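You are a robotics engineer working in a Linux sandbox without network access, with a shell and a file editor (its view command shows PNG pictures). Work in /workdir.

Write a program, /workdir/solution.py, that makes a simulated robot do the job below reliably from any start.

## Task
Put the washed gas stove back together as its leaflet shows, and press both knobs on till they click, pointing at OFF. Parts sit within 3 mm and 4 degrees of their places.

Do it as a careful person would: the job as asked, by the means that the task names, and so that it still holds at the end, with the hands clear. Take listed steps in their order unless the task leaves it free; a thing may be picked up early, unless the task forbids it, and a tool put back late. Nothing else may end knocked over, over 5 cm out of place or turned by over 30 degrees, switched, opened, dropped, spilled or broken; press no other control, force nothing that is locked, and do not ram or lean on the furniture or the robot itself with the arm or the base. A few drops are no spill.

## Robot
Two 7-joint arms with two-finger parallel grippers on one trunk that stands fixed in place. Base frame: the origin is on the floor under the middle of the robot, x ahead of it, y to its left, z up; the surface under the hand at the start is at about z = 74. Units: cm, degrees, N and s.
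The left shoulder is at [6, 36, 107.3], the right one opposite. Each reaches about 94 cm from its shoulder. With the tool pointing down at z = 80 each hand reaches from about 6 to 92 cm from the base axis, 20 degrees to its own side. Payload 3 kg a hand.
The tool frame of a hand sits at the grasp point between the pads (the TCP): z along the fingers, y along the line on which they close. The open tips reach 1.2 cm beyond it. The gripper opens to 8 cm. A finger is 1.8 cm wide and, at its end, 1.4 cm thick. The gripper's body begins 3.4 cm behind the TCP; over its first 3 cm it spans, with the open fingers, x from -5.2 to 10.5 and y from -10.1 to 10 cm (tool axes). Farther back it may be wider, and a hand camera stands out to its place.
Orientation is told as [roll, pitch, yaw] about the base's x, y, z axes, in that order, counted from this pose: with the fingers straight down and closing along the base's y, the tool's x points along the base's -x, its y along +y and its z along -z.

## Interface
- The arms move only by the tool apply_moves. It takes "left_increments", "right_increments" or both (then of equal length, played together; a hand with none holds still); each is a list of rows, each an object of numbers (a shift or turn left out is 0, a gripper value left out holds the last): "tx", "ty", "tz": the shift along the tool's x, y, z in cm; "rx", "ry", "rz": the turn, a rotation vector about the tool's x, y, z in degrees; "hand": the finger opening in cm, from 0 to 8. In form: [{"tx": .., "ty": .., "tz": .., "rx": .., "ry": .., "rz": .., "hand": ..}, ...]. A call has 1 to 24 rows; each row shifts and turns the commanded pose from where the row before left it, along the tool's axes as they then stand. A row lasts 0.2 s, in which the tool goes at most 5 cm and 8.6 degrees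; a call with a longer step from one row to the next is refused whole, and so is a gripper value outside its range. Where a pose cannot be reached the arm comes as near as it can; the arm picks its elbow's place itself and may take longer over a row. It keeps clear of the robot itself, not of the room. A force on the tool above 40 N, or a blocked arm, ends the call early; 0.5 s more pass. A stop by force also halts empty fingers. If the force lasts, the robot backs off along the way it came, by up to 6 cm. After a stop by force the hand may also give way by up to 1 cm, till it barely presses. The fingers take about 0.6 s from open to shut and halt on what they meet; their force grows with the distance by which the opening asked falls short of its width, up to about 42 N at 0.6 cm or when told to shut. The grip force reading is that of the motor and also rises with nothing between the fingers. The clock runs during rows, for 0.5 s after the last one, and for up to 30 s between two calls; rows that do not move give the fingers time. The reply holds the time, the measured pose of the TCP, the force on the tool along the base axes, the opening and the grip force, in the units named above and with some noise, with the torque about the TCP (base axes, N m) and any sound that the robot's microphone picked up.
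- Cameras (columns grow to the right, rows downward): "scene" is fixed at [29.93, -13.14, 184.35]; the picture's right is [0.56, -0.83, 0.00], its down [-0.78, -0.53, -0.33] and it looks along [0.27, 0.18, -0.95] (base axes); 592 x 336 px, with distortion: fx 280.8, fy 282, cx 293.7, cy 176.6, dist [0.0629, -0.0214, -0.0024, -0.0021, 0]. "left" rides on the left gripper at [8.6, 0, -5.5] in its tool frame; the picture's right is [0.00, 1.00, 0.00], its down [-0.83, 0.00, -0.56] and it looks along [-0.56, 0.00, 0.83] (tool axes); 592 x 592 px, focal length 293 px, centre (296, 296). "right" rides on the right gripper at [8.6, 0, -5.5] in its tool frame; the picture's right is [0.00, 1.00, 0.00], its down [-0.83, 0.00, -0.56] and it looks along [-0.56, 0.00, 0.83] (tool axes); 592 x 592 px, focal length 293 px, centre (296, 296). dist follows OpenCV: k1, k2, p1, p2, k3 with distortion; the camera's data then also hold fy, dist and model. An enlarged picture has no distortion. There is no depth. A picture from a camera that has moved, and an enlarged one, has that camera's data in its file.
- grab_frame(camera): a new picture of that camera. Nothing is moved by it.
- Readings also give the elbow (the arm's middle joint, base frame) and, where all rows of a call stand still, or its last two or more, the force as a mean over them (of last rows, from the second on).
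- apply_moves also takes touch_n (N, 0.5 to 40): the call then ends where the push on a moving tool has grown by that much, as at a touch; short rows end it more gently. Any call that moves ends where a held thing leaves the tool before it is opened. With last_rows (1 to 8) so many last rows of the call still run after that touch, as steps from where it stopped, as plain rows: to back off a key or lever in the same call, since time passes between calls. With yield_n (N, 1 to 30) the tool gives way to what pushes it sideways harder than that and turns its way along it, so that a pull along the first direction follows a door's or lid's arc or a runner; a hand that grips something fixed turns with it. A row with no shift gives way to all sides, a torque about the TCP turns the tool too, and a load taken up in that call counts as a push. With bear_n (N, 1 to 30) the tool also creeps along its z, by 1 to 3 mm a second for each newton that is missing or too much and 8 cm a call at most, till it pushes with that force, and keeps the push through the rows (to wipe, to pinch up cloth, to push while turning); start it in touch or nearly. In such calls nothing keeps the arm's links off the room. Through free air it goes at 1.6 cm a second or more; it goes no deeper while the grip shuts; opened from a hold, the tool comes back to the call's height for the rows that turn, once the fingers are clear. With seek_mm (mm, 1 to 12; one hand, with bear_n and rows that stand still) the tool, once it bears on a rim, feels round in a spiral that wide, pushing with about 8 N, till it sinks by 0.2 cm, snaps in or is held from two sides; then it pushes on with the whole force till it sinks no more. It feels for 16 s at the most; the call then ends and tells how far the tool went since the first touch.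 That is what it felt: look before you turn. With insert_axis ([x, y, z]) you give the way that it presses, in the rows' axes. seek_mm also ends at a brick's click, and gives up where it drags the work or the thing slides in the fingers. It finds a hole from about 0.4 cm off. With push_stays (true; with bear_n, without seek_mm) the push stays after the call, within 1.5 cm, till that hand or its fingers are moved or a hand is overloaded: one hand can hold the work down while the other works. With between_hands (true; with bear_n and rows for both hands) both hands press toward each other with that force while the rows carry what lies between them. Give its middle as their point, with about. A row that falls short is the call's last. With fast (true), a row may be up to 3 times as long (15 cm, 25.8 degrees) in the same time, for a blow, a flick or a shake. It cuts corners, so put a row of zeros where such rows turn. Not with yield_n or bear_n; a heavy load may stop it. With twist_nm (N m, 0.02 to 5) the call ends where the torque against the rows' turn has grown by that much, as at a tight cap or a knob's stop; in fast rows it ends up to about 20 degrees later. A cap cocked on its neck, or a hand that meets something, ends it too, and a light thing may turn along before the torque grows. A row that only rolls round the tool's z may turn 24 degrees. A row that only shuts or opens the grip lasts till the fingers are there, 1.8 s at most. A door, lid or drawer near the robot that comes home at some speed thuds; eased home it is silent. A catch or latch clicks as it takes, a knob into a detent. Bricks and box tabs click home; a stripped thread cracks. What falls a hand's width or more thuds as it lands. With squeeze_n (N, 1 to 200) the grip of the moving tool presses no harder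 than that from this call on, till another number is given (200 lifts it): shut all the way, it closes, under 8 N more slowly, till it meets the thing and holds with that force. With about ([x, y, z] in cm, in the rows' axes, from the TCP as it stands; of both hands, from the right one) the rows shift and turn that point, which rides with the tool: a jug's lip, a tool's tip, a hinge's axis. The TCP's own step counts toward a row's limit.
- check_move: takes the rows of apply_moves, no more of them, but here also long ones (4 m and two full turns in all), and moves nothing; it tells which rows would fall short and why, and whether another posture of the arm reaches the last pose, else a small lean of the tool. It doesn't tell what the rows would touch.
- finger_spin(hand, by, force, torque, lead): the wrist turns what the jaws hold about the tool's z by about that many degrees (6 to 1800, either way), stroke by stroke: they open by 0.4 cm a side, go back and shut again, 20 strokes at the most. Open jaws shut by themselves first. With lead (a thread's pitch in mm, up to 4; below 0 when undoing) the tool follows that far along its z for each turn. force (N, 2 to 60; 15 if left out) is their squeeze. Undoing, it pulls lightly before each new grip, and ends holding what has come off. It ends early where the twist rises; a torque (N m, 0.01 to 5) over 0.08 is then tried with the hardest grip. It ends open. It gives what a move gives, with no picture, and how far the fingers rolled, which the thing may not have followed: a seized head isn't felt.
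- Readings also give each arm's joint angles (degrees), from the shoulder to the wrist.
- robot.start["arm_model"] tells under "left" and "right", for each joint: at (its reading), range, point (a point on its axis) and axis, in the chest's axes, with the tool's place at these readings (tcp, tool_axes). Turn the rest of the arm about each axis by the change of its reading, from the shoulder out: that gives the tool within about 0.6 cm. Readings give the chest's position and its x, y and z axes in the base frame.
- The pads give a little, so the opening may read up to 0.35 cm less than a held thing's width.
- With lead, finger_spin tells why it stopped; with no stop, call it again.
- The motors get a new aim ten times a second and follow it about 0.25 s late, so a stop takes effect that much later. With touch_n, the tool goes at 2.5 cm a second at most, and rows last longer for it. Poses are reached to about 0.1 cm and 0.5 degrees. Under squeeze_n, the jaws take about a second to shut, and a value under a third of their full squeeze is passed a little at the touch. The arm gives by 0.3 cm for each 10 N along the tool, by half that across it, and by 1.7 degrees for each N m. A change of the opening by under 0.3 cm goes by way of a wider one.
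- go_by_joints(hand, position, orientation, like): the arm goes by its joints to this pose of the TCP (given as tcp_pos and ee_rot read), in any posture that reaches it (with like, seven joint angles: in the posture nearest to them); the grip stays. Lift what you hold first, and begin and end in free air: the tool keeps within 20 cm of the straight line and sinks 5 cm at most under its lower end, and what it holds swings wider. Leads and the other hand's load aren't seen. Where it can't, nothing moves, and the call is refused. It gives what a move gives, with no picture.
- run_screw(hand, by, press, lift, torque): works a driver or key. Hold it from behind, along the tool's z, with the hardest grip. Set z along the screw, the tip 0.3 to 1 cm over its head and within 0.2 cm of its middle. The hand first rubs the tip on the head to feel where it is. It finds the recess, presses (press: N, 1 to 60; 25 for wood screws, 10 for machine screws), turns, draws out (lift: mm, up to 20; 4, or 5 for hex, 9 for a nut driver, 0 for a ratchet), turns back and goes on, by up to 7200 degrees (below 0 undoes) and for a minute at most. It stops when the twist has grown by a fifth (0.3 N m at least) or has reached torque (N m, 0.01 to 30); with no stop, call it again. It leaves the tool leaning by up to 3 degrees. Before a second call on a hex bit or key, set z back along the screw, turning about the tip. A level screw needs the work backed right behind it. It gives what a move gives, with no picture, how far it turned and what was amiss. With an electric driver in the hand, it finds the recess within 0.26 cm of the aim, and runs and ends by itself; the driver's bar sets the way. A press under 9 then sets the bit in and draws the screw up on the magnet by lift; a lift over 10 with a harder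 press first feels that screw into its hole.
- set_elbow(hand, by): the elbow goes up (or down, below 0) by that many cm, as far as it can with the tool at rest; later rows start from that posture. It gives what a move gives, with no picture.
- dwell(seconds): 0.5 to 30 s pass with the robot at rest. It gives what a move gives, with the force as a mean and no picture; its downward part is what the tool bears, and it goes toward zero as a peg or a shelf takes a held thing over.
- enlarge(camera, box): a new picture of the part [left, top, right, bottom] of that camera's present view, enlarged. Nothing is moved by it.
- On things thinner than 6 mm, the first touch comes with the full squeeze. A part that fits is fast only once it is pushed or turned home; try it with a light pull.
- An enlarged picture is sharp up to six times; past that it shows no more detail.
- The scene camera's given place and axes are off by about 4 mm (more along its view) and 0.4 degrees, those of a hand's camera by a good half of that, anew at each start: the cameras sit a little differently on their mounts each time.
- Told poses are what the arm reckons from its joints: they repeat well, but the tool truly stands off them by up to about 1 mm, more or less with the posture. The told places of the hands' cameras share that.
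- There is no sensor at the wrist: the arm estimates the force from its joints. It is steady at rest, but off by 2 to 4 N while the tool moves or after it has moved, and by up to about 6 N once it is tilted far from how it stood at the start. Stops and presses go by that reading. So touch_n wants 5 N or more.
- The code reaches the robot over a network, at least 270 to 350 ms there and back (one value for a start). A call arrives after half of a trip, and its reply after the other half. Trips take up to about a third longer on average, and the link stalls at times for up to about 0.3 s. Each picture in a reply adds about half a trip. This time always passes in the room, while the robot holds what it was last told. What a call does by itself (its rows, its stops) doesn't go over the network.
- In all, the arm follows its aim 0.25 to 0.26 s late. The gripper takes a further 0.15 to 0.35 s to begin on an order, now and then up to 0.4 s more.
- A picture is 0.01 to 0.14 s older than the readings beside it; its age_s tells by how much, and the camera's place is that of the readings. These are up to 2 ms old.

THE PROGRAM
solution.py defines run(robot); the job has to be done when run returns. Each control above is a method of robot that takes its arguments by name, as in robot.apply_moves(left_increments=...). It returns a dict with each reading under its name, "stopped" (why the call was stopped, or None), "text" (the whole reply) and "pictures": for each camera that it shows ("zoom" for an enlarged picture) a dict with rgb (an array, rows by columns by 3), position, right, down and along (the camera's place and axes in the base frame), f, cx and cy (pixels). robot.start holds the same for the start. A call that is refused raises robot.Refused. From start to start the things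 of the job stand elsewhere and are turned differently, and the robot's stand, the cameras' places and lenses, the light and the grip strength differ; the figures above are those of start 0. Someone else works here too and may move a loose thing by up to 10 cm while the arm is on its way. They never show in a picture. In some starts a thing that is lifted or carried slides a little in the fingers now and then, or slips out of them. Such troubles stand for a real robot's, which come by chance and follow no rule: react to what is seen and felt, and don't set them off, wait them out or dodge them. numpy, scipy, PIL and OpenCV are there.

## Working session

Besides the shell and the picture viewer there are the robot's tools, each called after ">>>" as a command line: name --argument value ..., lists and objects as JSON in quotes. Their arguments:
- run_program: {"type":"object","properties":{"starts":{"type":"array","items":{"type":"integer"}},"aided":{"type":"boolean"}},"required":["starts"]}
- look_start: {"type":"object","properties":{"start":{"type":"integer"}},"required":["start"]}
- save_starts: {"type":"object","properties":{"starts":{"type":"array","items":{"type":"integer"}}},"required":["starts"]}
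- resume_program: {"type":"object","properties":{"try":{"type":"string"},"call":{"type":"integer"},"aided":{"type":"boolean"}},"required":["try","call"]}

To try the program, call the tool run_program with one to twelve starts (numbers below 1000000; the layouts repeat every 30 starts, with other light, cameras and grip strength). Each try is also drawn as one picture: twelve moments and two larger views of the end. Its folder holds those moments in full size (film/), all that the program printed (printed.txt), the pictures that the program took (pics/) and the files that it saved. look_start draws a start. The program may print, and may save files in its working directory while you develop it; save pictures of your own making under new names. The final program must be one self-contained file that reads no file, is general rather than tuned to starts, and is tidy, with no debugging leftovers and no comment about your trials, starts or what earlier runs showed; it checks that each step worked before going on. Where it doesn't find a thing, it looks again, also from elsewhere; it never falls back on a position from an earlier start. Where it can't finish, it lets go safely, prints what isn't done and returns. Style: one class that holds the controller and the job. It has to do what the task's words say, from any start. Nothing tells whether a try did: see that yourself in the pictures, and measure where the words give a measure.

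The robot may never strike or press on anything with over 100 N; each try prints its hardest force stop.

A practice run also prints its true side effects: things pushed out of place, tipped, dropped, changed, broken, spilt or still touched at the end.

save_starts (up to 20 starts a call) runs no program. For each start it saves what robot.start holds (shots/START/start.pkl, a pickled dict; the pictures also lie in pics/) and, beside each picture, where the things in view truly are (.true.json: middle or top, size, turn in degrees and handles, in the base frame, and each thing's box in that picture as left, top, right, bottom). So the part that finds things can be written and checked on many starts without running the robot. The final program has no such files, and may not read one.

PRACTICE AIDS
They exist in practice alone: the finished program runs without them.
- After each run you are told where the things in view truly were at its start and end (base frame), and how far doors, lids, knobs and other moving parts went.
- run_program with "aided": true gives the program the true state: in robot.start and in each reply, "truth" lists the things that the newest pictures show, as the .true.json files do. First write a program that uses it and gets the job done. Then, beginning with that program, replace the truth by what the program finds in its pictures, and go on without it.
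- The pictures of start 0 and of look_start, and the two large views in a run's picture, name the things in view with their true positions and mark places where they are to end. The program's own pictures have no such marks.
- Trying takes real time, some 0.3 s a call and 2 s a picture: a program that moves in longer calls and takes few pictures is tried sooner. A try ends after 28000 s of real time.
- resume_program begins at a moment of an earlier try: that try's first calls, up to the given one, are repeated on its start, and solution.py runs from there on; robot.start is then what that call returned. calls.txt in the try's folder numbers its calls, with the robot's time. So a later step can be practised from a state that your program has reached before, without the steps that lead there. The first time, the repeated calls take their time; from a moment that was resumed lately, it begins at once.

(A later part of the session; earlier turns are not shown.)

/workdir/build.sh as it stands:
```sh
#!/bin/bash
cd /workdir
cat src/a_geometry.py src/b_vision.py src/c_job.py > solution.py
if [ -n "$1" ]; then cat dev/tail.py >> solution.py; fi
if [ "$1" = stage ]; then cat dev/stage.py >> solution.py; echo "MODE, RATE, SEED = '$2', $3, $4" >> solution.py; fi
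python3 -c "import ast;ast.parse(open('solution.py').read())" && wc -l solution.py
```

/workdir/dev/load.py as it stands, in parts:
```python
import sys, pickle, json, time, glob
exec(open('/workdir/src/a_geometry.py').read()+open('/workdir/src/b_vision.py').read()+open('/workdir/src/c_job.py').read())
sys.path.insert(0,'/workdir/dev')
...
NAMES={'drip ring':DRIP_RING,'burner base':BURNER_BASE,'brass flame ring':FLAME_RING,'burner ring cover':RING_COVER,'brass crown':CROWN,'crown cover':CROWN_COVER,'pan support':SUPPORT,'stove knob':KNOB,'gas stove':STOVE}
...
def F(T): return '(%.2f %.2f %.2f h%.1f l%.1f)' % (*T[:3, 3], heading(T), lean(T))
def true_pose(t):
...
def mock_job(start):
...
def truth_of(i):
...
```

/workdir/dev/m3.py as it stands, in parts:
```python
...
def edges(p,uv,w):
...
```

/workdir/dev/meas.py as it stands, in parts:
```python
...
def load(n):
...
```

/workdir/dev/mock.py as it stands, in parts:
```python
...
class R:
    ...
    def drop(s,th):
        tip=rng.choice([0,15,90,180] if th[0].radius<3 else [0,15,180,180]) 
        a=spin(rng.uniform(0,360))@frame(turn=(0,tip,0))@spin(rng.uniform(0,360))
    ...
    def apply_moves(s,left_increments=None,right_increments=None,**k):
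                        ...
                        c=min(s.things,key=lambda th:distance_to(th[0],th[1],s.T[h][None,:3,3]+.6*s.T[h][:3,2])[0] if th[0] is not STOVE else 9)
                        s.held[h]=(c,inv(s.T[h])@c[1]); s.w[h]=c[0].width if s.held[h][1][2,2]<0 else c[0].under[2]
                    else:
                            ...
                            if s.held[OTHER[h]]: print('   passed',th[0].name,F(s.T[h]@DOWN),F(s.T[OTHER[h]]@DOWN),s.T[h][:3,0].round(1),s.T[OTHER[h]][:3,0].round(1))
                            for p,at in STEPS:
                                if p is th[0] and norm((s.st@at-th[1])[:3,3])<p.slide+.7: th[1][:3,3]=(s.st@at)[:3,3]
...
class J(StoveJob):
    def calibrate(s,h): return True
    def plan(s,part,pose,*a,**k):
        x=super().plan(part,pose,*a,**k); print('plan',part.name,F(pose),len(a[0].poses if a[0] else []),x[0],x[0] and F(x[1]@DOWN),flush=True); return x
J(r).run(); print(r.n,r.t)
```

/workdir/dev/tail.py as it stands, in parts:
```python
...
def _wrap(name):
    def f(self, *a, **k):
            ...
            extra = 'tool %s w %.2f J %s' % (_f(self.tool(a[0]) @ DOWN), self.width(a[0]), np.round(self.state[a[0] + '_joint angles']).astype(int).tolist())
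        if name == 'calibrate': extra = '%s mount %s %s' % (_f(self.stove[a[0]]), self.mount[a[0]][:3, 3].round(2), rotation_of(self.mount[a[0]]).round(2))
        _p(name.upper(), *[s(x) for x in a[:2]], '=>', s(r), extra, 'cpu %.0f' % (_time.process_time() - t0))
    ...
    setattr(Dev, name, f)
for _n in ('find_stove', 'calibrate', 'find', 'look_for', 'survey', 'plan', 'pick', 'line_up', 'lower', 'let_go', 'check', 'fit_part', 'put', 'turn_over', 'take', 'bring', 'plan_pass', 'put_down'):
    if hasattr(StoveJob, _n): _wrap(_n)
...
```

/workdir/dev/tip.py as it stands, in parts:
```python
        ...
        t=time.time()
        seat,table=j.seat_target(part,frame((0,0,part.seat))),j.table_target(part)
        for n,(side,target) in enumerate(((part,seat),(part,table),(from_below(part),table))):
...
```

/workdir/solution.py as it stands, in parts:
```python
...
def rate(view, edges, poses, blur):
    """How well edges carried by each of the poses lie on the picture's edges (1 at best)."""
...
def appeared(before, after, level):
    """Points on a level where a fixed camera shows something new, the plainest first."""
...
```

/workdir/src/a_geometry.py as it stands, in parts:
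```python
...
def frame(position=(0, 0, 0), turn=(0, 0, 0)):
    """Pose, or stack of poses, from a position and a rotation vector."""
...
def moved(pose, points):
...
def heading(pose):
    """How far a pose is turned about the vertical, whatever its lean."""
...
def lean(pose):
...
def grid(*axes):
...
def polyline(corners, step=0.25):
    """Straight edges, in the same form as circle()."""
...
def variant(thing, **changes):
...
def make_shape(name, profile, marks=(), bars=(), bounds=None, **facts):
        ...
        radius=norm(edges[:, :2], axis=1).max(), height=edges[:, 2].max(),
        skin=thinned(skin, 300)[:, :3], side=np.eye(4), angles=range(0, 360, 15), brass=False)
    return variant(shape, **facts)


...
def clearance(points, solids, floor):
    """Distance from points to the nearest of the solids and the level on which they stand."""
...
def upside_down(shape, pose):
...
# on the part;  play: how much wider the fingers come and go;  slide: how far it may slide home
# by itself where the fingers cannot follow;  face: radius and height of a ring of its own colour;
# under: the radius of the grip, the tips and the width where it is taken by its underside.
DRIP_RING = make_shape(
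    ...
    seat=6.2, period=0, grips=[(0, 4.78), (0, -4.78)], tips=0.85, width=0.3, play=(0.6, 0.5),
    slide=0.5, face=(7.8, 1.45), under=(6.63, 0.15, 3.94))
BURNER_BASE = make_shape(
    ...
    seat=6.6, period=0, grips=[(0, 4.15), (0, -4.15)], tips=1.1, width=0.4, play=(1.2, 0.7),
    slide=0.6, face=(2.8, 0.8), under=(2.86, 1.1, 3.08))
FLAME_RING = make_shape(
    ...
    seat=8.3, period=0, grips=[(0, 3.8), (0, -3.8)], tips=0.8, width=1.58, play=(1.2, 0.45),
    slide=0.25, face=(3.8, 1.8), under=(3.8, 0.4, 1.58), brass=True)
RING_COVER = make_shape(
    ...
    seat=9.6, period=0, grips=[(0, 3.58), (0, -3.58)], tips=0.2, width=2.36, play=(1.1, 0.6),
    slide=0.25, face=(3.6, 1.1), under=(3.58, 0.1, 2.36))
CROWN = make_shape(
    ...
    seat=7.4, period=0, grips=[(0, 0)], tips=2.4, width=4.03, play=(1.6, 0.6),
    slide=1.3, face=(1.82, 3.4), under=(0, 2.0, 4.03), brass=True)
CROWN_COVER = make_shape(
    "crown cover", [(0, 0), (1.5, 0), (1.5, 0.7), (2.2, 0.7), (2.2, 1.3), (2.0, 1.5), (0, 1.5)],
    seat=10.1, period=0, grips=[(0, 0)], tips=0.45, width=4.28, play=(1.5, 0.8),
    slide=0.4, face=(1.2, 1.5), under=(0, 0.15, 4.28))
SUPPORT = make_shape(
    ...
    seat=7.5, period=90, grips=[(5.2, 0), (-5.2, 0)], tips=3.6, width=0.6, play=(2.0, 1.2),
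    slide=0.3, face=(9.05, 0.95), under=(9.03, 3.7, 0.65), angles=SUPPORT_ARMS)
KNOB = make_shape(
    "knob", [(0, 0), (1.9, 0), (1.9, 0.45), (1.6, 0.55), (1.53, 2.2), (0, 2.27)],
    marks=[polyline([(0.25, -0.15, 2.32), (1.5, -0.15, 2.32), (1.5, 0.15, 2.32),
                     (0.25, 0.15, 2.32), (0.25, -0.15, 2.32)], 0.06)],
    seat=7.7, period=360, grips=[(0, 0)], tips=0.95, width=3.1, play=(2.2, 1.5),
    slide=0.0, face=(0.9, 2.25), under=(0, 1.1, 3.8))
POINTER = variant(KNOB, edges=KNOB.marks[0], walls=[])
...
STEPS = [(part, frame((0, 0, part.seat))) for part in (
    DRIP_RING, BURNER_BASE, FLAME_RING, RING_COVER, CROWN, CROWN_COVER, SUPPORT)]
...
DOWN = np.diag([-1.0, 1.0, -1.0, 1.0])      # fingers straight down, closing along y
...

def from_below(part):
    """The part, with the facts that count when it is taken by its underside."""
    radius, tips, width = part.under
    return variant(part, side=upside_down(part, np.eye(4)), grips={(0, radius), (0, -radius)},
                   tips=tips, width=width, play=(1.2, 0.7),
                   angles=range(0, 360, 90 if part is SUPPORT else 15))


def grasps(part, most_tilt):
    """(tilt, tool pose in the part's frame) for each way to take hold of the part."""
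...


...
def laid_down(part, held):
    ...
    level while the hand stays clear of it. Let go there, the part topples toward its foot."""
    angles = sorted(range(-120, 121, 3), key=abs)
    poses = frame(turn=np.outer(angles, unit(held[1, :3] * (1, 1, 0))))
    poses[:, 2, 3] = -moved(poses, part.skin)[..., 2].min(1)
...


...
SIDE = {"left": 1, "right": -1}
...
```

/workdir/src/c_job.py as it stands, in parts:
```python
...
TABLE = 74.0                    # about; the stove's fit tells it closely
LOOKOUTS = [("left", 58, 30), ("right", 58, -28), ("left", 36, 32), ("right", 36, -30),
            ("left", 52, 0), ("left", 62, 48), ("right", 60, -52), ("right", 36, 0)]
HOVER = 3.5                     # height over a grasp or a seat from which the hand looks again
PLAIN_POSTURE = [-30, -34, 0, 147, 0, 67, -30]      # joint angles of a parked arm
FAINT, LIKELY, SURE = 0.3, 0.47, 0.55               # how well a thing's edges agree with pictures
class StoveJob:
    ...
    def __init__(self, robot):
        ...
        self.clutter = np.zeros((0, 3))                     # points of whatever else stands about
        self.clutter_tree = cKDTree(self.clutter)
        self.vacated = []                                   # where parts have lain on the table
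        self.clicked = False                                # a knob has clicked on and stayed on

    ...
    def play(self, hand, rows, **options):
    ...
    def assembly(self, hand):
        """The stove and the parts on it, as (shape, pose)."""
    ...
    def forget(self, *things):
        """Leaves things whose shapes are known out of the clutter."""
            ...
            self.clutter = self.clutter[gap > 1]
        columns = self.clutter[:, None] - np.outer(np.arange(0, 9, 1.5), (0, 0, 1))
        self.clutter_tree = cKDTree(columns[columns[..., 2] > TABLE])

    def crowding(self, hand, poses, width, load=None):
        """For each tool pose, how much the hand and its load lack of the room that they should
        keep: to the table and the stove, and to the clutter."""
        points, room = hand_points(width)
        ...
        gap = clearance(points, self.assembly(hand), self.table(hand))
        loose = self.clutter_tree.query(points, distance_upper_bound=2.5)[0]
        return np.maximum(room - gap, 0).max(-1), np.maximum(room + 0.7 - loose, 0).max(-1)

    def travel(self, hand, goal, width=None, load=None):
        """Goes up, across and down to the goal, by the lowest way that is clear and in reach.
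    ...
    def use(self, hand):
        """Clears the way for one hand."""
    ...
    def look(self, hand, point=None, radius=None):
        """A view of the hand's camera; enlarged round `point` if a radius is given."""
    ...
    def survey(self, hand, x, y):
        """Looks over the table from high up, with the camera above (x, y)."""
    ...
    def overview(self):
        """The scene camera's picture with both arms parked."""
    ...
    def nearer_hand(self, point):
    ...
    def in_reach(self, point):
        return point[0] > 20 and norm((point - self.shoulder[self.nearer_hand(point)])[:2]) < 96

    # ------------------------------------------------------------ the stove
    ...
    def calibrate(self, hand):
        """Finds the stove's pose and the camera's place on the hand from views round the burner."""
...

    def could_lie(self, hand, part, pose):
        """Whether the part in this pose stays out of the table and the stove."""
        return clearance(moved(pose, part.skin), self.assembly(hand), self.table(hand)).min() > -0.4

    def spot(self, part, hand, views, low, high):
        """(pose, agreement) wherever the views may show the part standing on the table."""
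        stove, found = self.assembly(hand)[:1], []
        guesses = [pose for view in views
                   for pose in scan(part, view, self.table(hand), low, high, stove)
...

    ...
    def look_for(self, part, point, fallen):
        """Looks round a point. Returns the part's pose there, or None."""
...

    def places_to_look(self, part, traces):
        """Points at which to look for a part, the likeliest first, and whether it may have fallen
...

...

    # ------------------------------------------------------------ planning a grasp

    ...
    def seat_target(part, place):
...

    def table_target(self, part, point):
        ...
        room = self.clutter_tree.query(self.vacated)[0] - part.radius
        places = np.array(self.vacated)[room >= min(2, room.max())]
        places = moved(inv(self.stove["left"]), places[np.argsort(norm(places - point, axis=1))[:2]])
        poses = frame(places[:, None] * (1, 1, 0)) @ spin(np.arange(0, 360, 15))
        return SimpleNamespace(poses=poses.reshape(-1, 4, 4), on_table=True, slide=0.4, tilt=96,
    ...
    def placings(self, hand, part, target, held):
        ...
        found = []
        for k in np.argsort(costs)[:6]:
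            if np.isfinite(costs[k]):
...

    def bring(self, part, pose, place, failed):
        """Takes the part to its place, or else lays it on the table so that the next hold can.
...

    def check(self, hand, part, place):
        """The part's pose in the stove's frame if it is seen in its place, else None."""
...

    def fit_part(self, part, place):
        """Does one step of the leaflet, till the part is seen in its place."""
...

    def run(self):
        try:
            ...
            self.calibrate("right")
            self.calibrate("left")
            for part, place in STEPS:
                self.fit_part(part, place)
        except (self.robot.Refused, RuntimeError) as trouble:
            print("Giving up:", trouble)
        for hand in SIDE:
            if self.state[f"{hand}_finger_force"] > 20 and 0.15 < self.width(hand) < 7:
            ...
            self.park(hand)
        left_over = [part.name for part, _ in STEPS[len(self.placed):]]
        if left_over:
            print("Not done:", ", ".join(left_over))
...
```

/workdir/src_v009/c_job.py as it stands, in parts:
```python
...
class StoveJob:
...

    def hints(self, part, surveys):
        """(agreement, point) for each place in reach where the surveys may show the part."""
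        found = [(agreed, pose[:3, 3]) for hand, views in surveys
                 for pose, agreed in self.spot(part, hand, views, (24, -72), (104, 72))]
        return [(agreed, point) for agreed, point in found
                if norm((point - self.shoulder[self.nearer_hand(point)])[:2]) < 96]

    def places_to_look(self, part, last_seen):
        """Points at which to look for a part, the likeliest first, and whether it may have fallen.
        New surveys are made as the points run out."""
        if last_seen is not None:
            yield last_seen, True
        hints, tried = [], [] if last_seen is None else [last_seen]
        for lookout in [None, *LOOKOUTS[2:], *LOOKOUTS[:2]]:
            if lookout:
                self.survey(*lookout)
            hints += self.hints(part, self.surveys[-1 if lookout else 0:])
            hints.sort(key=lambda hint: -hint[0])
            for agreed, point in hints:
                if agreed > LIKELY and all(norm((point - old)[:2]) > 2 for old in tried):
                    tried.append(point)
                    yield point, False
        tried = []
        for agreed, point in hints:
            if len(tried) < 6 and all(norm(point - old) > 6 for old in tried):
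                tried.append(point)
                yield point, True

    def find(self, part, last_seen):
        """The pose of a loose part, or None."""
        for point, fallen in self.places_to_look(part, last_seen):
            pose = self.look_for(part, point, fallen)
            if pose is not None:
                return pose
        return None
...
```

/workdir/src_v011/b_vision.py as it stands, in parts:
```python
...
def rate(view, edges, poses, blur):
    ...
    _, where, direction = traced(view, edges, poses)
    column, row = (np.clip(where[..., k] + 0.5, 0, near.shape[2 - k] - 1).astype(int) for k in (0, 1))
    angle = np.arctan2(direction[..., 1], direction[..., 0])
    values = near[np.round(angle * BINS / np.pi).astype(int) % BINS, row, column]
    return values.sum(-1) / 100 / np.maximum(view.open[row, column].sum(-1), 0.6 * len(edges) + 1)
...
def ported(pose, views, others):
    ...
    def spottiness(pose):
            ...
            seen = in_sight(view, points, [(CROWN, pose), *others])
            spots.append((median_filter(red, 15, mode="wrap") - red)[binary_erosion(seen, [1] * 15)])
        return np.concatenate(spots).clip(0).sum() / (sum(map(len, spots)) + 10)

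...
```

View /tmp/a.png

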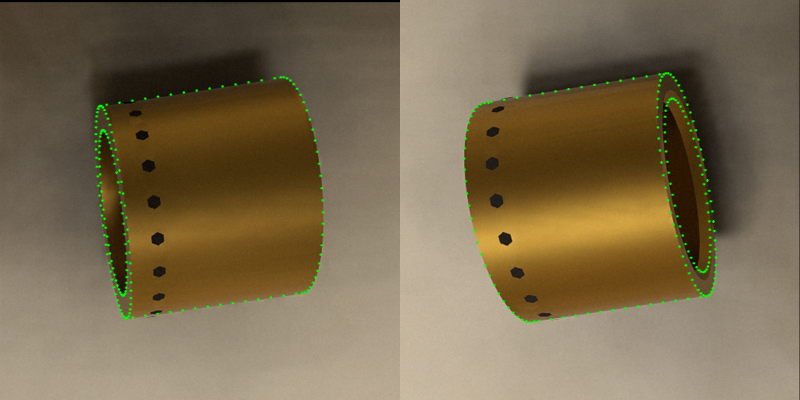

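```bash
cd /workdir && python3 - <<'E'
import re
g=open('src/a_geometry.py').read()
g=g.replace('''side=np.eye(4), angles=range(0, 360, 15), brass=False)''','''side=np.eye(4), angles=range(0, 360, 15), brass=False,
        under=None)''')
g=g.replace('''# by itself where the fingers cannot follow;  face: radius and height of a ring of its own colour;
# under: the radius of the grip, the tips and the width where it is taken by its underside.''',
'''# by itself where the fingers cannot follow;  face: radius and height of a ring of its own colour;
# under: for a part that can be tipped back onto its foot, tips and width when it is taken there.''')
for s in (', under=(6.63, 0.15, 3.94)',', under=(2.86, 1.1, 3.08)',', under=(3.8, 0.4, 1.58)',', under=(3.58, 0.1, 2.36)',', under=(0, 0.15, 4.28)',', under=(9.03, 3.7, 0.65)'):
    assert s in g; g=g.replace(s,'')
g=g.replace('face=(1.82, 3.4), under=(0, 2.0, 4.03)','face=(1.82, 1.7), under=(2.0, 4.03)').replace('under=(0, 1.1, 3.8)','under=(1.1, 3.6)')
old=g[g.index('def from_below('):g.index('def grasps(')]
g=g.replace(old,'''def from_below(part):
    """The part, with the facts that count when it is taken by its underside."""
    tips, width = part.under
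    return variant(part, side=upside_down(part, np.eye(4)), tips=tips, width=width)


''')
g=g.replace('''    angles = sorted(range(-120, 121, 3), key=abs)
''','''    most = 120 if part.under else 12
    angles = sorted(range(-most, most + 1, 3), key=abs)
''')
open('src/a_geometry.py','w').write(g)

c=open('src/c_job.py').read()
def sub(old,new):
    global c
    assert c.count(old)==1,(c.count(old),old)
    c=c.replace(old,new)
def cut(a,b,new):
    global c
    i,j=c.index(a),c.index(b); assert i<j
    c=c[:i]+new+c[j:]
sub('''HOVER = 3.5 ''','''FURNITURE = 9.0                 # height over the table that is left to what stands beside it
HOVER = 3.5 ''')
sub('''        self.clutter_tree = cKDTree(self.clutter)
        self.vacated''','''        self.clutter_tree = cKDTree(self.clutter)
        self.table_ends = {}                                # y of the table's edge at either side
        self.vacated''')
sub('''        columns = self.clutter[:, None] - np.outer(np.arange(0, 9, 1.5), (0, 0, 1))
        self.clutter_tree = cKDTree(columns[columns[..., 2] > TABLE])
''','''        beside = [grid(np.arange(15, 115, 1.2), y + SIDE[hand] * np.arange(2.5, 30, 1.2),
                       [TABLE + FURNITURE]) for hand, y in self.table_ends.items()]
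        tops = np.vstack([self.clutter, *beside])
        columns = tops[:, None] - np.outer(np.arange(0, 9, 1.5), (0, 0, 1))
        self.clutter_tree = cKDTree(columns[columns[..., 2] > TABLE])

    def find_table_ends(self):
        """Finds the table's side edges. Furniture beyond them is too plain to show in stereo."""
        line = polyline([(45, 0, 0), (85, 0, 0)], 0.5)
        for hand, views in self.surveys[:2]:
            poses = frame(grid([0], SIDE[hand] * np.arange(20, 70, 0.2), [self.table(hand)]))
            score = np.min([rate(view, line, poses, 2) for view in views], 0)
            if score.max() > FAINT:
                self.table_ends[hand] = poses[score.argmax(), 1, 3]
        self.forget()
''')
sub('''        return point[0] > 20 and norm((point - self.shoulder[self.nearer_hand(point)])[:2]) < 96
''','''        return (point[0] > 20 and norm((point - self.shoulder[self.nearer_hand(point)])[:2]) < 96
                and all(SIDE[hand] * (point[1] - y) < 1 for hand, y in self.table_ends.items()))
''')
cut('    def places_to_look(','    # ------------------------------------------------------------ planning a grasp','''    def hints(self, part, surveys):
        """(agreement, point) wherever the surveys may show the part, the likeliest first."""
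        found = [(agreed, pose[:3, 3]) for hand, views in surveys
                 for pose, agreed in self.spot(part, hand, views, (24, -72), (104, 72))
                 if self.in_reach(pose[:3, 3])]
        return sorted(found, key=lambda hint: -hint[0])

    def places_to_look(self, part, traces):
        """Points at which to look for a part, the likeliest first, and whether it may have fallen
        there. `traces` are its last known places. New pictures are taken as the points run out."""
        yield from ((point, True) for point in traces)
        hints = self.hints(part, self.surveys)
        if not traces:
            yield from ((point, False) for agreed, point in hints if agreed > LIKELY)
        if self.vacated:
            changes = appeared(self.first_overview, self.overview(), TABLE + 2)
            yield from ((point, True) for point in [*filter(self.in_reach, changes)][:4])
        for lookout in [*LOOKOUTS[2:], *LOOKOUTS[:2]]:
            self.survey(*lookout)
            hints = sorted(hints + self.hints(part, self.surveys[-1:]), key=lambda hint: -hint[0])
            yield from ((point, bool(traces)) for agreed, point in hints if agreed > LIKELY)
        yield from ((point, True) for _, point in hints[:10])

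    def sightings(self, part, traces):
        """Poses in which the part is seen lying loose, for as long as there are places to look."""
        tried = []
        for point, fallen in self.places_to_look(part, traces):
            if all(norm((point - old)[:2]) > 4 or fallen > then for old, then in tried):
                tried.append((point, fallen))
                pose = self.look_for(part, point, fallen)
                if pose is not None:
                    yield pose

''')
sub("room >= min(2, room.max())]","room >= min(7, room.max())]")
sub('''        places = moved(inv(self.stove["left"]), places[np.argsort(norm(places - point, axis=1))[:2]])
''','''        places = places[np.argsort(norm(places - point, axis=1))[:3]]
        places = moved(inv(self.stove["left"]), places)
''')
sub("for k in np.argsort(costs)[:6]:","for k in np.argsort(costs)[:12 if target.on_table else 6]:")
cut('    def bring(','    def check(','''    def bring(self, part, place, traces, failed):
        """Takes the part to its place, or else lays it on the table so that the next hold can.
        Returns the hand that had it, and the points where the part may be now."""
        seat = self.seat_target(part, place)
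        for pose in self.sightings(part, traces):
            origin = pose[:3, 3]
            if not traces:
                self.vacated.append(origin)
            self.forget((part, pose))
            table = self.table_target(part, origin)
            ways = [(part, seat), (part, table)]
            if part.under:
                ways.append((from_below(part), table))
            for side, target in ways:
                hand, grasp = self.plan(side, pose, target, failed)
                if hand is None:
                    continue
                held = self.pick(hand, side, pose, grasp)
                if held is None:
                    failed.append((hand, pose @ grasp))
                    return hand, [origin]
                return hand, [self.put(hand, side, target, held), origin]
        raise RuntimeError(f"the {part.name} is not found where a hand can take it")

''')
cut('    def fit_part(','    def run(self)','''    def fit_part(self, part, place, traces=()):
        """Does one step of the leaflet, till the part is seen in its place.
        Tells whether the part has come down elsewhere on the stove before that."""
        hand, failed, strayed, self.clicked = "right", [], False, False
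        for _ in range(12):
            if traces:
                x, y, _ = moved(inv(self.stove[hand]), np.array(traces))[0]
                if norm(place[:2, 3] - (x, y)) < 2:
                    found = self.check(self.use(hand), part, place)
                    if found is not None and (self.clicked or part is not KNOB):
                        self.placed.append((part, found))
                        return strayed
                strayed |= np.hypot(x, y) < part.radius + 6
            hand, traces = self.bring(part, place, traces, failed)
        raise RuntimeError(f"the {part.name} does not go into its place")

    def mind_crown_cover(self):
        """Puts the crown cover back if a falling part has knocked it off."""
        for count, (part, _) in enumerate(self.placed[:-1]):
            if part is CROWN_COVER:
                del self.placed[count]
                place = frame((0, 0, part.seat))
                self.fit_part(part, place, [(self.stove["right"] @ place)[:3, 3]])

''')
sub('''            self.calibrate("left")
            for part, place in STEPS:
                self.fit_part(part, place)
''','''            self.calibrate("left")
            self.find_table_ends()
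            for part, place in STEPS:
                if self.fit_part(part, place):
                    self.mind_crown_cover()
''')
sub('''        left_over = [part.name for part, _ in STEPS[len(self.placed):]]
''','''        left_over = [part.name for part, _ in STEPS]
        for part, _ in self.placed:
            left_over.remove(part.name)
''')
open('src/c_job.py','w').write(c)
E
./build.sh && awk 'length>100{print FILENAME": "FNR": "length}' src/*.py; python3 -m pyflakes solution.py 2>&1 | head
sed -i 's/j.table_target(part)/j.table_target(part,a[:3,3])/; s/^rng=/j.table_ends={"left":44.}; j.forget()\nrng=/; s/,(CROWN_COVER,(180,)),(RING_COVER.*SUPPORT,(180,))):/):/' dev/tip.py && python3 dev/tip.py
cat > dev/near.py <<'E'
exec(open('/workdir/dev/load.py').read())
for s in range(20):
    j=mock_job(s); T=truth_of(s)
    st=[true_pose(t) for t in T if t['name']=='gas stove']
    if not st: print(s,'no stove'); continue
    st=st[0]; j.stove={h:st for h in SIDE}; j.vacated=[np.array((50,20,74.))]
    out=[]
    for t in T:
        if t['name'] in NAMES and t['name']!='gas stove' and t['centre'][1]>st[1,3]+30:
            part=NAMES[t['name']]; p=true_pose(t); p[2,3]=74
            k=[i for i,(a,_) in enumerate(STEPS) if a is part][0]; j.placed=STEPS[:k]
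            r=[]
            for ends in ({}, {'left':st[1,3]+48}):
                j.table_ends=ends; j.forget()
                h,g=j.plan(part,p,j.seat_target(part,STEPS[k][1]),[])
                r.append('none' if h is None else 'h%.0f l%.0f c%.1f'%(heading(p@g@DOWN),lean(p@g@DOWN),j.crowding(h,(p@g)[None],part.width+part.play[0])[1][0]))
            out.append('%s(%.0f,e%.1f) %s -> %s'%(part.name[:5],p[0,3],st[1,3]+48-p[1,3],*r))
    print(s,' | '.join(out))
E
python3 dev/near.py
```

```text
1434 solution.py
src/b_vision.py: 115: 102
src/b_vision.py: 303: 101
python3.13: No module named pyflakes
knob (45.77 26.99 75.95 h166.4 l101.0) 1 right pick (43.61 26.83 75.53 h-176.4 l45.1) place (66.86 -29.77 76.78 h15.0 l32.0) part lean 24 lift 0.1 0.6s
knob (56.37 30.79 75.95 h90.4 l101.0) 1 left pick (54.76 31.63 75.60 h-27.6 l21.1) place (49.27 25.19 76.46 h-15.0 l56.0) part lean 24 lift 0.2 0.4s
knob (61.53 34.61 75.95 h-78.8 l101.0) 1 left pick (63.65 34.99 75.53 h10.2 l45.0) place (75.63 23.37 76.78 h-45.0 l32.0) part lean 24 lift 0.1 0.5s
knob (45.36 -36.45 75.93 h-87.6 l101.0) 1 right pick (44.65 -34.41 75.51 h108.8 l45.0) place (66.86 -29.77 76.78 h15.0 l32.0) part lean 24 lift 0.1 0.4s
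knob (70.01 -37.76 75.95 h167.7 l101.0) 1 right pick (70.64 -35.69 75.53 h74.2 l45.2) place (66.86 -29.77 76.78 h15.0 l32.0) part lean 24 lift 0.1 0.5s
knob (68.99 -38.66 76.32 h-90.0 l180.0) 2 right pick (68.99 -38.66 76.49 h21.9 l32.0) place (66.12 -30.12 75.95 h-45.0 l52.0) part lean 96 lift 0.1 4.5s
knob (78.80 -31.85 76.32 h0.0 l180.0) 2 right pick (78.80 -31.85 76.49 h41.8 l32.0) place (66.12 -30.12 75.95 h-45.0 l52.0) part lean 96 lift 0.1 3.4s
crown (64.52 36.68 76.05 h144.1 l90.0) 1 left pick (61.86 34.07 76.05 h-137.6 l42.3) place (75.67 23.61 78.07 h-30.0 l36.0) part lean 12 lift 0.0 0.3s
crown (58.37 -40.26 76.05 h-155.5 l90.0) 0 right pick (62.03 -39.33 76.05 h12.1 l50.2) place (66.00 -4.00 85.17 h45.0 l40.0) part lean 0 lift 0.8 0.1s
crown (50.40 -43.44 76.05 h160.4 l90.0) 0 right pick (52.67 -46.45 76.05 h-51.4 l50.1) place (66.00 -4.00 85.17 h45.0 l40.0) part lean 0 lift 0.8 0.1s
crown (70.12 -43.11 76.05 h7.3 l90.0) 1 right pick (66.57 -43.33 76.05 h4.3 l26.3) place (66.00 -30.00 77.56 h-120.0 l64.0) part lean 0 lift 0.1 0.4s
crown (47.66 -42.84 76.05 h169.3 l90.0) 0 right pick (46.13 -46.28 76.05 h-114.8 l50.0) place (66.00 -4.00 85.17 h45.0 l40.0) part lean 0 lift 0.8 0.1s
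crown (74.21 36.02 77.40 h0.0 l180.0) 2 left pick (74.21 36.02 77.39 h39.5 l32.0) place (49.99 25.01 76.37 h-45.0 l52.0) part lean 96 lift 0.0 5.4s
crown (40.28 32.33 77.40 h0.0 l180.0) 2 left pick (40.28 32.33 77.39 h-138.8 l32.0) place (49.99 25.01 76.39 h-45.0 l52.0) part lean 96 lift 0.0 4.6s
0 flame(81,e10.9) h-38 l0 c0.0 -> h-38 l0 c0.0 | knob(37,e12.2) h30 l8 c0.0 -> h30 l8 c0.0 | knob(69,e9.9) h-9 l0 c0.0 -> h-9 l0 c0.0
1 flame(81,e9.4) h-43 l0 c0.0 -> h-43 l0 c0.0 | knob(38,e14.6) h56 l0 c0.0 -> h56 l0 c0.0
2 flame(93,e14.3) h-28 l24 c0.0 -> h-28 l24 c0.0 | knob(47,e11.4) h-14 l8 c0.0 -> h-14 l8 c0.0 | knob(61,e8.4) h-26 l0 c0.0 -> h-41 l0 c0.0
3 flame(76,e13.4) h-50 l0 c0.0 -> h-50 l0 c0.0 | knob(45,e3.4) h-30 l8 c0.0 -> h-60 l8 c1.5 | knob(61,e4.9) h-32 l0 c0.0 -> h103 l0 c0.7
4 flame(81,e12.1) h-45 l0 c0.0 -> h-45 l0 c0.0 | knob(50,e7.7) h-30 l8 c0.0 -> h-45 l8 c0.0 | knob(56,e7.0) h-105 l0 c0.0 -> h60 l0 c0.0
5 drip (39,e17.7) h-78 l8 c0.0 -> h-78 l8 c0.0 | knob(52,e11.4) h-66 l0 c0.0 -> h-66 l0 c0.0 | knob(60,e10.1) h-2 l0 c0.0 -> h-2 l0 c0.0
6 burne(74,e16.8) h-49 l0 c0.0 -> h-49 l0 c0.0 | flame(94,e12.3) h-148 l32 c0.0 -> h-148 l32 c0.0 | knob(68,e7.5) h4 l0 c0.0 -> h94 l0 c0.0
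7 no stove
8 flame(88,e5.0) h-45 l8 c0.0 -> h90 l0 c0.0 | knob(60,e4.3) h-98 l0 c0.0 -> h82 l8 c0.0 | knob(74,e4.8) h-62 l0 c0.0 -> h88 l0 c0.0
9 flame(84,e7.5) h-47 l0 c0.0 -> h-47 l0 c0.0 | knob(55,e5.3) h-80 l0 c0.0 -> h85 l0 c0.0 | knob(70,e7.7) h-104 l0 c0.0 -> h76 l0 c0.0
10 flame(89,e11.4) h-57 l8 c0.0 -> h-57 l8 c0.0 | knob(63,e3.7) h-128 l0 c0.0 -> h-68 l32 c0.0
11 flame(92,e12.5) h-27 l24 c0.0 -> h-27 l24 c0.0 | knob(61,e13.9) h-36 l0 c0.0 -> h-36 l0 c0.0 | knob(74,e16.4) h-73 l0 c0.0 -> h-73 l0 c0.0
12 flame(90,e13.6) h-37 l16 c0.0 -> h-37 l16 c0.0 | knob(40,e9.9) h43 l8 c0.0 -> h43 l8 c0.0 | knob(57,e6.7) h-30 l0 c0.0 -> h60 l0 c0.0
13 flame(90,e12.2) h-40 l16 c0.0 -> h-40 l16 c0.0 | knob(39,e11.8) h26 l16 c0.0 -> h26 l16 c0.0
14 flame(81,e12.4) h-50 l0 c0.0 -> h-50 l0 c0.0 | knob(71,e7.7) h-21 l0 c0.0 -> h69 l0 c0.0
15 flame(90,e13.5) h-35 l24 c0.0 -> h-35 l24 c0.0 | knob(64,e9.3) h-106 l0 c0.0 -> h-136 l0 c0.0 | knob(73,e4.9) h24 l0 c0.0 -> h69 l16 c0.0
16 flame(83,e10.2) h-51 l0 c0.0 -> h-51 l0 c0.0 | knob(44,e3.8) h-28 l8 c0.0 -> h-73 l32 c0.0 | knob(67,e16.8) h-43 l0 c0.0 -> h-43 l0 c0.0
17 flame(93,e9.7) h-27 l24 c0.0 -> h-27 l24 c0.0 | knob(56,e6.8) h-35 l0 c0.0 -> h100 l0 c0.0
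18 flame(81,e5.3) h-46 l0 c0.0 -> h89 l0 c0.0 | knob(44,e6.7) h-9 l8 c0.0 -> h66 l8 c0.3 | knob(69,e6.0) h-99 l0 c0.0 -> h81 l0 c0.0
19 flame(84,e9.9) h-50 l0 c0.0 -> h-50 l0 c0.0 | knob(73,e9.6) h-24 l0 c0.0 -> h-24 l0 c0.0
```

```bash
cd /workdir && python3 - <<'E'
c=open('src/c_job.py').read()
c=c.replace("np.arange(2.5, 30, 1.2)","np.arange(3.5, 30, 1.2)")
old='''        loose = self.clutter_tree.query(points, distance_upper_bound=2.5)[0]
        return np.maximum(room - gap, 0).max(-1), np.maximum(room + 0.7 - loose, 0).max(-1)
'''
new='''        loose = self.clutter_tree.query(points, distance_upper_bound=2.5)[0]
        loose = np.maximum(room + 0.7 - loose, 0).max(-1)
        return np.maximum(room - gap, 0).max(-1), loose * np.maximum(loose, 1) ** 2
'''
assert old in c
c=c.replace(old,new)
c=c.replace('''        keep: to the table and the stove, and to the clutter."""''','''        keep: to the table and the stove, and to the clutter (weighed the more, the nearer)."""''')
open('src/c_job.py','w').write(c)
b=open('src/b_vision.py').read()
b=b.replace('''    column, row = (np.clip(where[..., k] + 0.5, 0, near.shape[2 - k] - 1).astype(int) for k in (0, 1))
''','''    column, row = (np.clip(where[..., k] + 0.5, 0, near.shape[2 - k] - 1).astype(int)
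                   for k in (0, 1))
''')
b=b.replace('''            spots.append((median_filter(red, 15, mode="wrap") - red)[binary_erosion(seen, [1] * 15)])
''','''            dips = median_filter(red, 15, mode="wrap") - red
            spots.append(dips[binary_erosion(seen, [1] * 15)])
''')
open('src/b_vision.py','w').write(b)
t=open('dev/tail.py').read()
t=t.replace("'take', 'bring',","'take', 'bring', 'find_table_ends', 'mind_crown_cover',")
t=t.replace("        if name == 'calibrate':","        if name == 'find_table_ends': extra = str(self.table_ends)\n        if name == 'calibrate':")
open('dev/tail.py','w').write(t)
m=open('dev/mock.py').read()
m=m.replace("    def calibrate(s,h): return True\n","    def calibrate(s,h): return True\n    def find_table_ends(s): s.table_ends={'left':r.st[1,3]+48}; s.forget()\n")
m=m.replace("[0,15,90,180] if th[0].radius<3 else [0,15,180,180]","[0,15,90,180] if th[0].under else [0,15]").replace("c[0].under[2]","c[0].under[1]").replace("len(a[0].poses if a[0] else [])","len(a[0].poses)")
m=m.replace("                            for p,at in STEPS:","                            if 3<lean(th[1])<120 and th[1][2,3]<77.5 and th[0].under:\n                                if lean(th[1])<50: th[1]=frame((*th[1][:2,3],74),(0,0,heading(th[1])))\n                                print('   released',F(th[1]))\n                            for p,at in STEPS:")
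open('dev/mock.py','w').write(m)
E
python3 dev/near.py | grep -E "e[345]\." ; (time python3 dev/mock.py 3 1 0.25) 2>&1 | tail -40
```

```text
3 flame(76,e13.4) h-50 l0 c0.0 -> h-50 l0 c0.0 | knob(45,e3.4) h-30 l8 c0.0 -> h-60 l8 c2.3 | knob(61,e4.9) h-32 l0 c0.0 -> h103 l0 c0.0
8 flame(88,e5.0) h-45 l8 c0.0 -> h75 l8 c0.0 | knob(60,e4.3) h-98 l0 c0.0 -> h82 l0 c0.0 | knob(74,e4.8) h-62 l0 c0.0 -> h103 l0 c0.0
9 flame(84,e7.5) h-47 l0 c0.0 -> h-47 l0 c0.0 | knob(55,e5.3) h-80 l0 c0.0 -> h85 l0 c0.0 | knob(70,e7.7) h-104 l0 c0.0 -> h-134 l0 c0.0
10 flame(89,e11.4) h-57 l8 c0.0 -> h-57 l8 c0.0 | knob(63,e3.7) h-128 l0 c0.0 -> h-68 l24 c0.3
15 flame(90,e13.5) h-35 l24 c0.0 -> h-35 l24 c0.0 | knob(64,e9.3) h-106 l0 c0.0 -> h-106 l0 c0.0 | knob(73,e4.9) h24 l0 c0.0 -> h69 l16 c0.0
16 flame(83,e10.2) h-51 l0 c0.0 -> h-51 l0 c0.0 | knob(44,e3.8) h-28 l8 c0.0 -> h-58 l32 c0.0 | knob(67,e16.8) h-43 l0 c0.0 -> h-43 l0 c0.0
18 flame(81,e5.3) h-46 l0 c0.0 -> h-46 l0 c0.0 | knob(44,e6.7) h-9 l8 c0.0 -> h-39 l8 c0.5 | knob(69,e6.0) h-99 l0 c0.0 -> h66 l0 c0.0
plan drip ring (55.70 25.30 74.00 h3.0 l0.0) 24 left (4.14 2.39 2.05 h-60.0 l0.0)
plan burner base (78.40 17.90 74.00 h92.0 l0.0) 24 left (0.00 4.15 2.30 h180.0 l0.0)
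     DROP burner base (65.04 -3.93 82.76 h-170.2 l15.0)
plan burner base (65.04 -3.93 82.76 h-170.2 l15.0) 24 left (-4.15 0.00 2.30 h90.0 l0.0)
plan flame ring (76.30 30.60 74.00 h-95.0 l0.0) 24 left (-2.69 2.69 2.00 h45.0 l0.0)
plan ring cover (93.30 -27.80 74.00 h-158.0 l0.0) 24 right (2.53 2.53 1.59 h-45.0 l32.0)
plan crown (69.60 -26.70 74.00 h109.0 l0.0) 24 right (0.00 0.00 3.60 h-45.0 l0.0)
plan crown cover (78.90 -36.50 74.00 h-12.0 l0.0) 24 right (0.00 0.00 1.65 h60.0 l0.0)
     DROP crown cover (65.16 -5.28 84.80 h152.7 l0.0)
plan crown cover (65.16 -5.28 84.80 h152.7 l0.0) 24 right (0.00 0.00 1.65 h-75.0 l0.0)
plan pan support (47.70 -37.30 74.00 h-148.0 l0.0) 4 right (-3.68 -3.68 4.80 h-135.0 l0.0)
plan knob (44.70 40.60 74.00 h-30.0 l0.0) 1 left (0.00 0.00 2.24 h-30.0 l8.0)
     DROP knob (54.46 10.27 83.82 h0.0 l180.0)
plan knob (54.46 10.27 83.82 h0.0 l180.0) 1 None None
plan knob (54.46 10.27 83.82 h0.0 l180.0) 72 left (0.00 0.00 1.69 h30.0 l88.0)
   released (76.30 30.60 75.79 h-60.0 l57.0)
plan knob (60.90 39.10 74.00 h-32.0 l0.0) 1 left (0.00 0.00 2.15 h135.0 l0.0)
Giving up: the knob is not found where a hand can take it
Not done: knob
229 491.7999999999806

real	0m12.821s
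user	0m12.996s
sys	0m0.024s
```

```bash
cd /workdir && python3 - <<'E'
c=open('src/c_job.py').read()
def sub(old,new):
    global c
    assert c.count(old)==1,(c.count(old),old)
    c=c.replace(old,new)
sub('''        self.clicked = False                                #''','''        self.tracks = []                                    # (part, point) where one was let go
        self.clicked = False                                #''')
sub('''        if self.vacated:
            changes''','''        yield from ((point, True) for which, point in self.tracks[::-1] if which is part)
        if self.vacated:
            changes''')
sub('''            hand, traces = self.bring(part, place, traces, failed)
''','''            hand, traces = self.bring(part, place, traces, failed)
            self.tracks.append((part, traces[0]))
''')
open('src/c_job.py','w').write(c)
E
for k in 1 2 3; do python3 dev/mock.py 3 $k 0.25 2>&1 | tail -8; done; ./build.sh dev
```

```text
plan knob (54.46 10.27 83.82 h0.0 l180.0) 72 left (0.00 0.00 1.69 h30.0 l88.0)
   released (76.30 30.60 75.79 h-60.0 l57.0)
plan knob (60.90 39.10 74.00 h-32.0 l0.0) 1 left (0.00 0.00 2.15 h135.0 l0.0)
plan knob (54.07 6.60 81.70 h-0.0 l0.0) 1 right (0.00 0.00 2.15 h0.0 l0.0)
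     DROP knob (55.85 6.11 82.85 h-10.0 l0.0)
plan knob (76.30 30.60 75.79 h-60.0 l57.0) 1 left (0.00 0.00 2.32 h-135.0 l40.0)
The stove is together, and both knobs are on at OFF.
241 511.3999999999795
plan knob (79.07 -38.55 76.32 h0.0 l180.0) 72 right (0.00 -0.00 -0.17 h90.0 l148.0)
   released (78.90 -36.50 76.14 h15.0 l96.0)
plan knob (78.90 -36.50 76.14 h15.0 l96.0) 1 None None
plan knob (78.90 -36.50 76.14 h15.0 l96.0) 72 right (0.00 0.00 1.99 h90.0 l72.0)
   released (78.90 -36.50 74.00 h15.0 l0.0)
plan knob (78.90 -36.50 74.00 h15.0 l0.0) 1 right (0.00 0.00 2.15 h0.0 l0.0)
The stove is together, and both knobs are on at OFF.
230 471.1999999999818
plan knob (44.70 40.60 74.00 h-30.0 l0.0) 1 left (0.00 0.00 2.24 h-30.0 l8.0)
plan knob (60.90 39.10 74.00 h-32.0 l0.0) 1 left (0.00 0.00 2.33 h-90.0 l24.0)
     DROP knob (60.11 40.76 74.49 h69.7 l15.0)
plan knob (60.11 40.76 74.49 h69.7 l15.0) 1 left (0.00 0.00 2.33 h15.0 l24.0)
     DROP knob (56.95 -13.95 81.99 h41.3 l15.0)
plan knob (56.95 -13.95 81.99 h41.3 l15.0) 1 left (0.00 0.00 2.30 h-150.0 l16.0)
The stove is together, and both knobs are on at OFF.
227 472.39999999998173
1515 solution.py
```

```bash
cd /workdir && python3 - <<'E'
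c=open('src/c_job.py').read()
old=c[c.index('    def could_lie('):c.index('    def spot(')]
c=c.replace(old,'''    def could_lie(self, hand, part, pose):
        """Whether the part in this pose stays out of the table, the stove and its own twin."""
        solids = self.assembly(hand)
        if any(shape is part and norm((at - pose)[:2, 3]) < 2.5 for shape, at in solids):
            return False
        return clearance(moved(pose, part.skin), solids, self.table(hand)).min() > -0.4

''')
open('src/c_job.py','w').write(c)
E
python3 dev/mock.py 3 1 0.25 2>&1 | tail -6; ./build.sh dev
```

```text
plan knob (60.90 39.10 74.00 h-32.0 l0.0) 1 left (0.00 0.00 2.15 h135.0 l0.0)
plan knob (76.30 30.60 75.79 h-60.0 l57.0) 1 left (0.00 0.00 2.32 h-135.0 l40.0)
     DROP knob (78.08 30.11 74.00 h-10.0 l0.0)
plan knob (78.08 30.11 74.00 h-10.0 l0.0) 1 left (0.00 0.00 2.15 h0.0 l0.0)
The stove is together, and both knobs are on at OFF.
238 501.1999999999801
1518 solution.py
```

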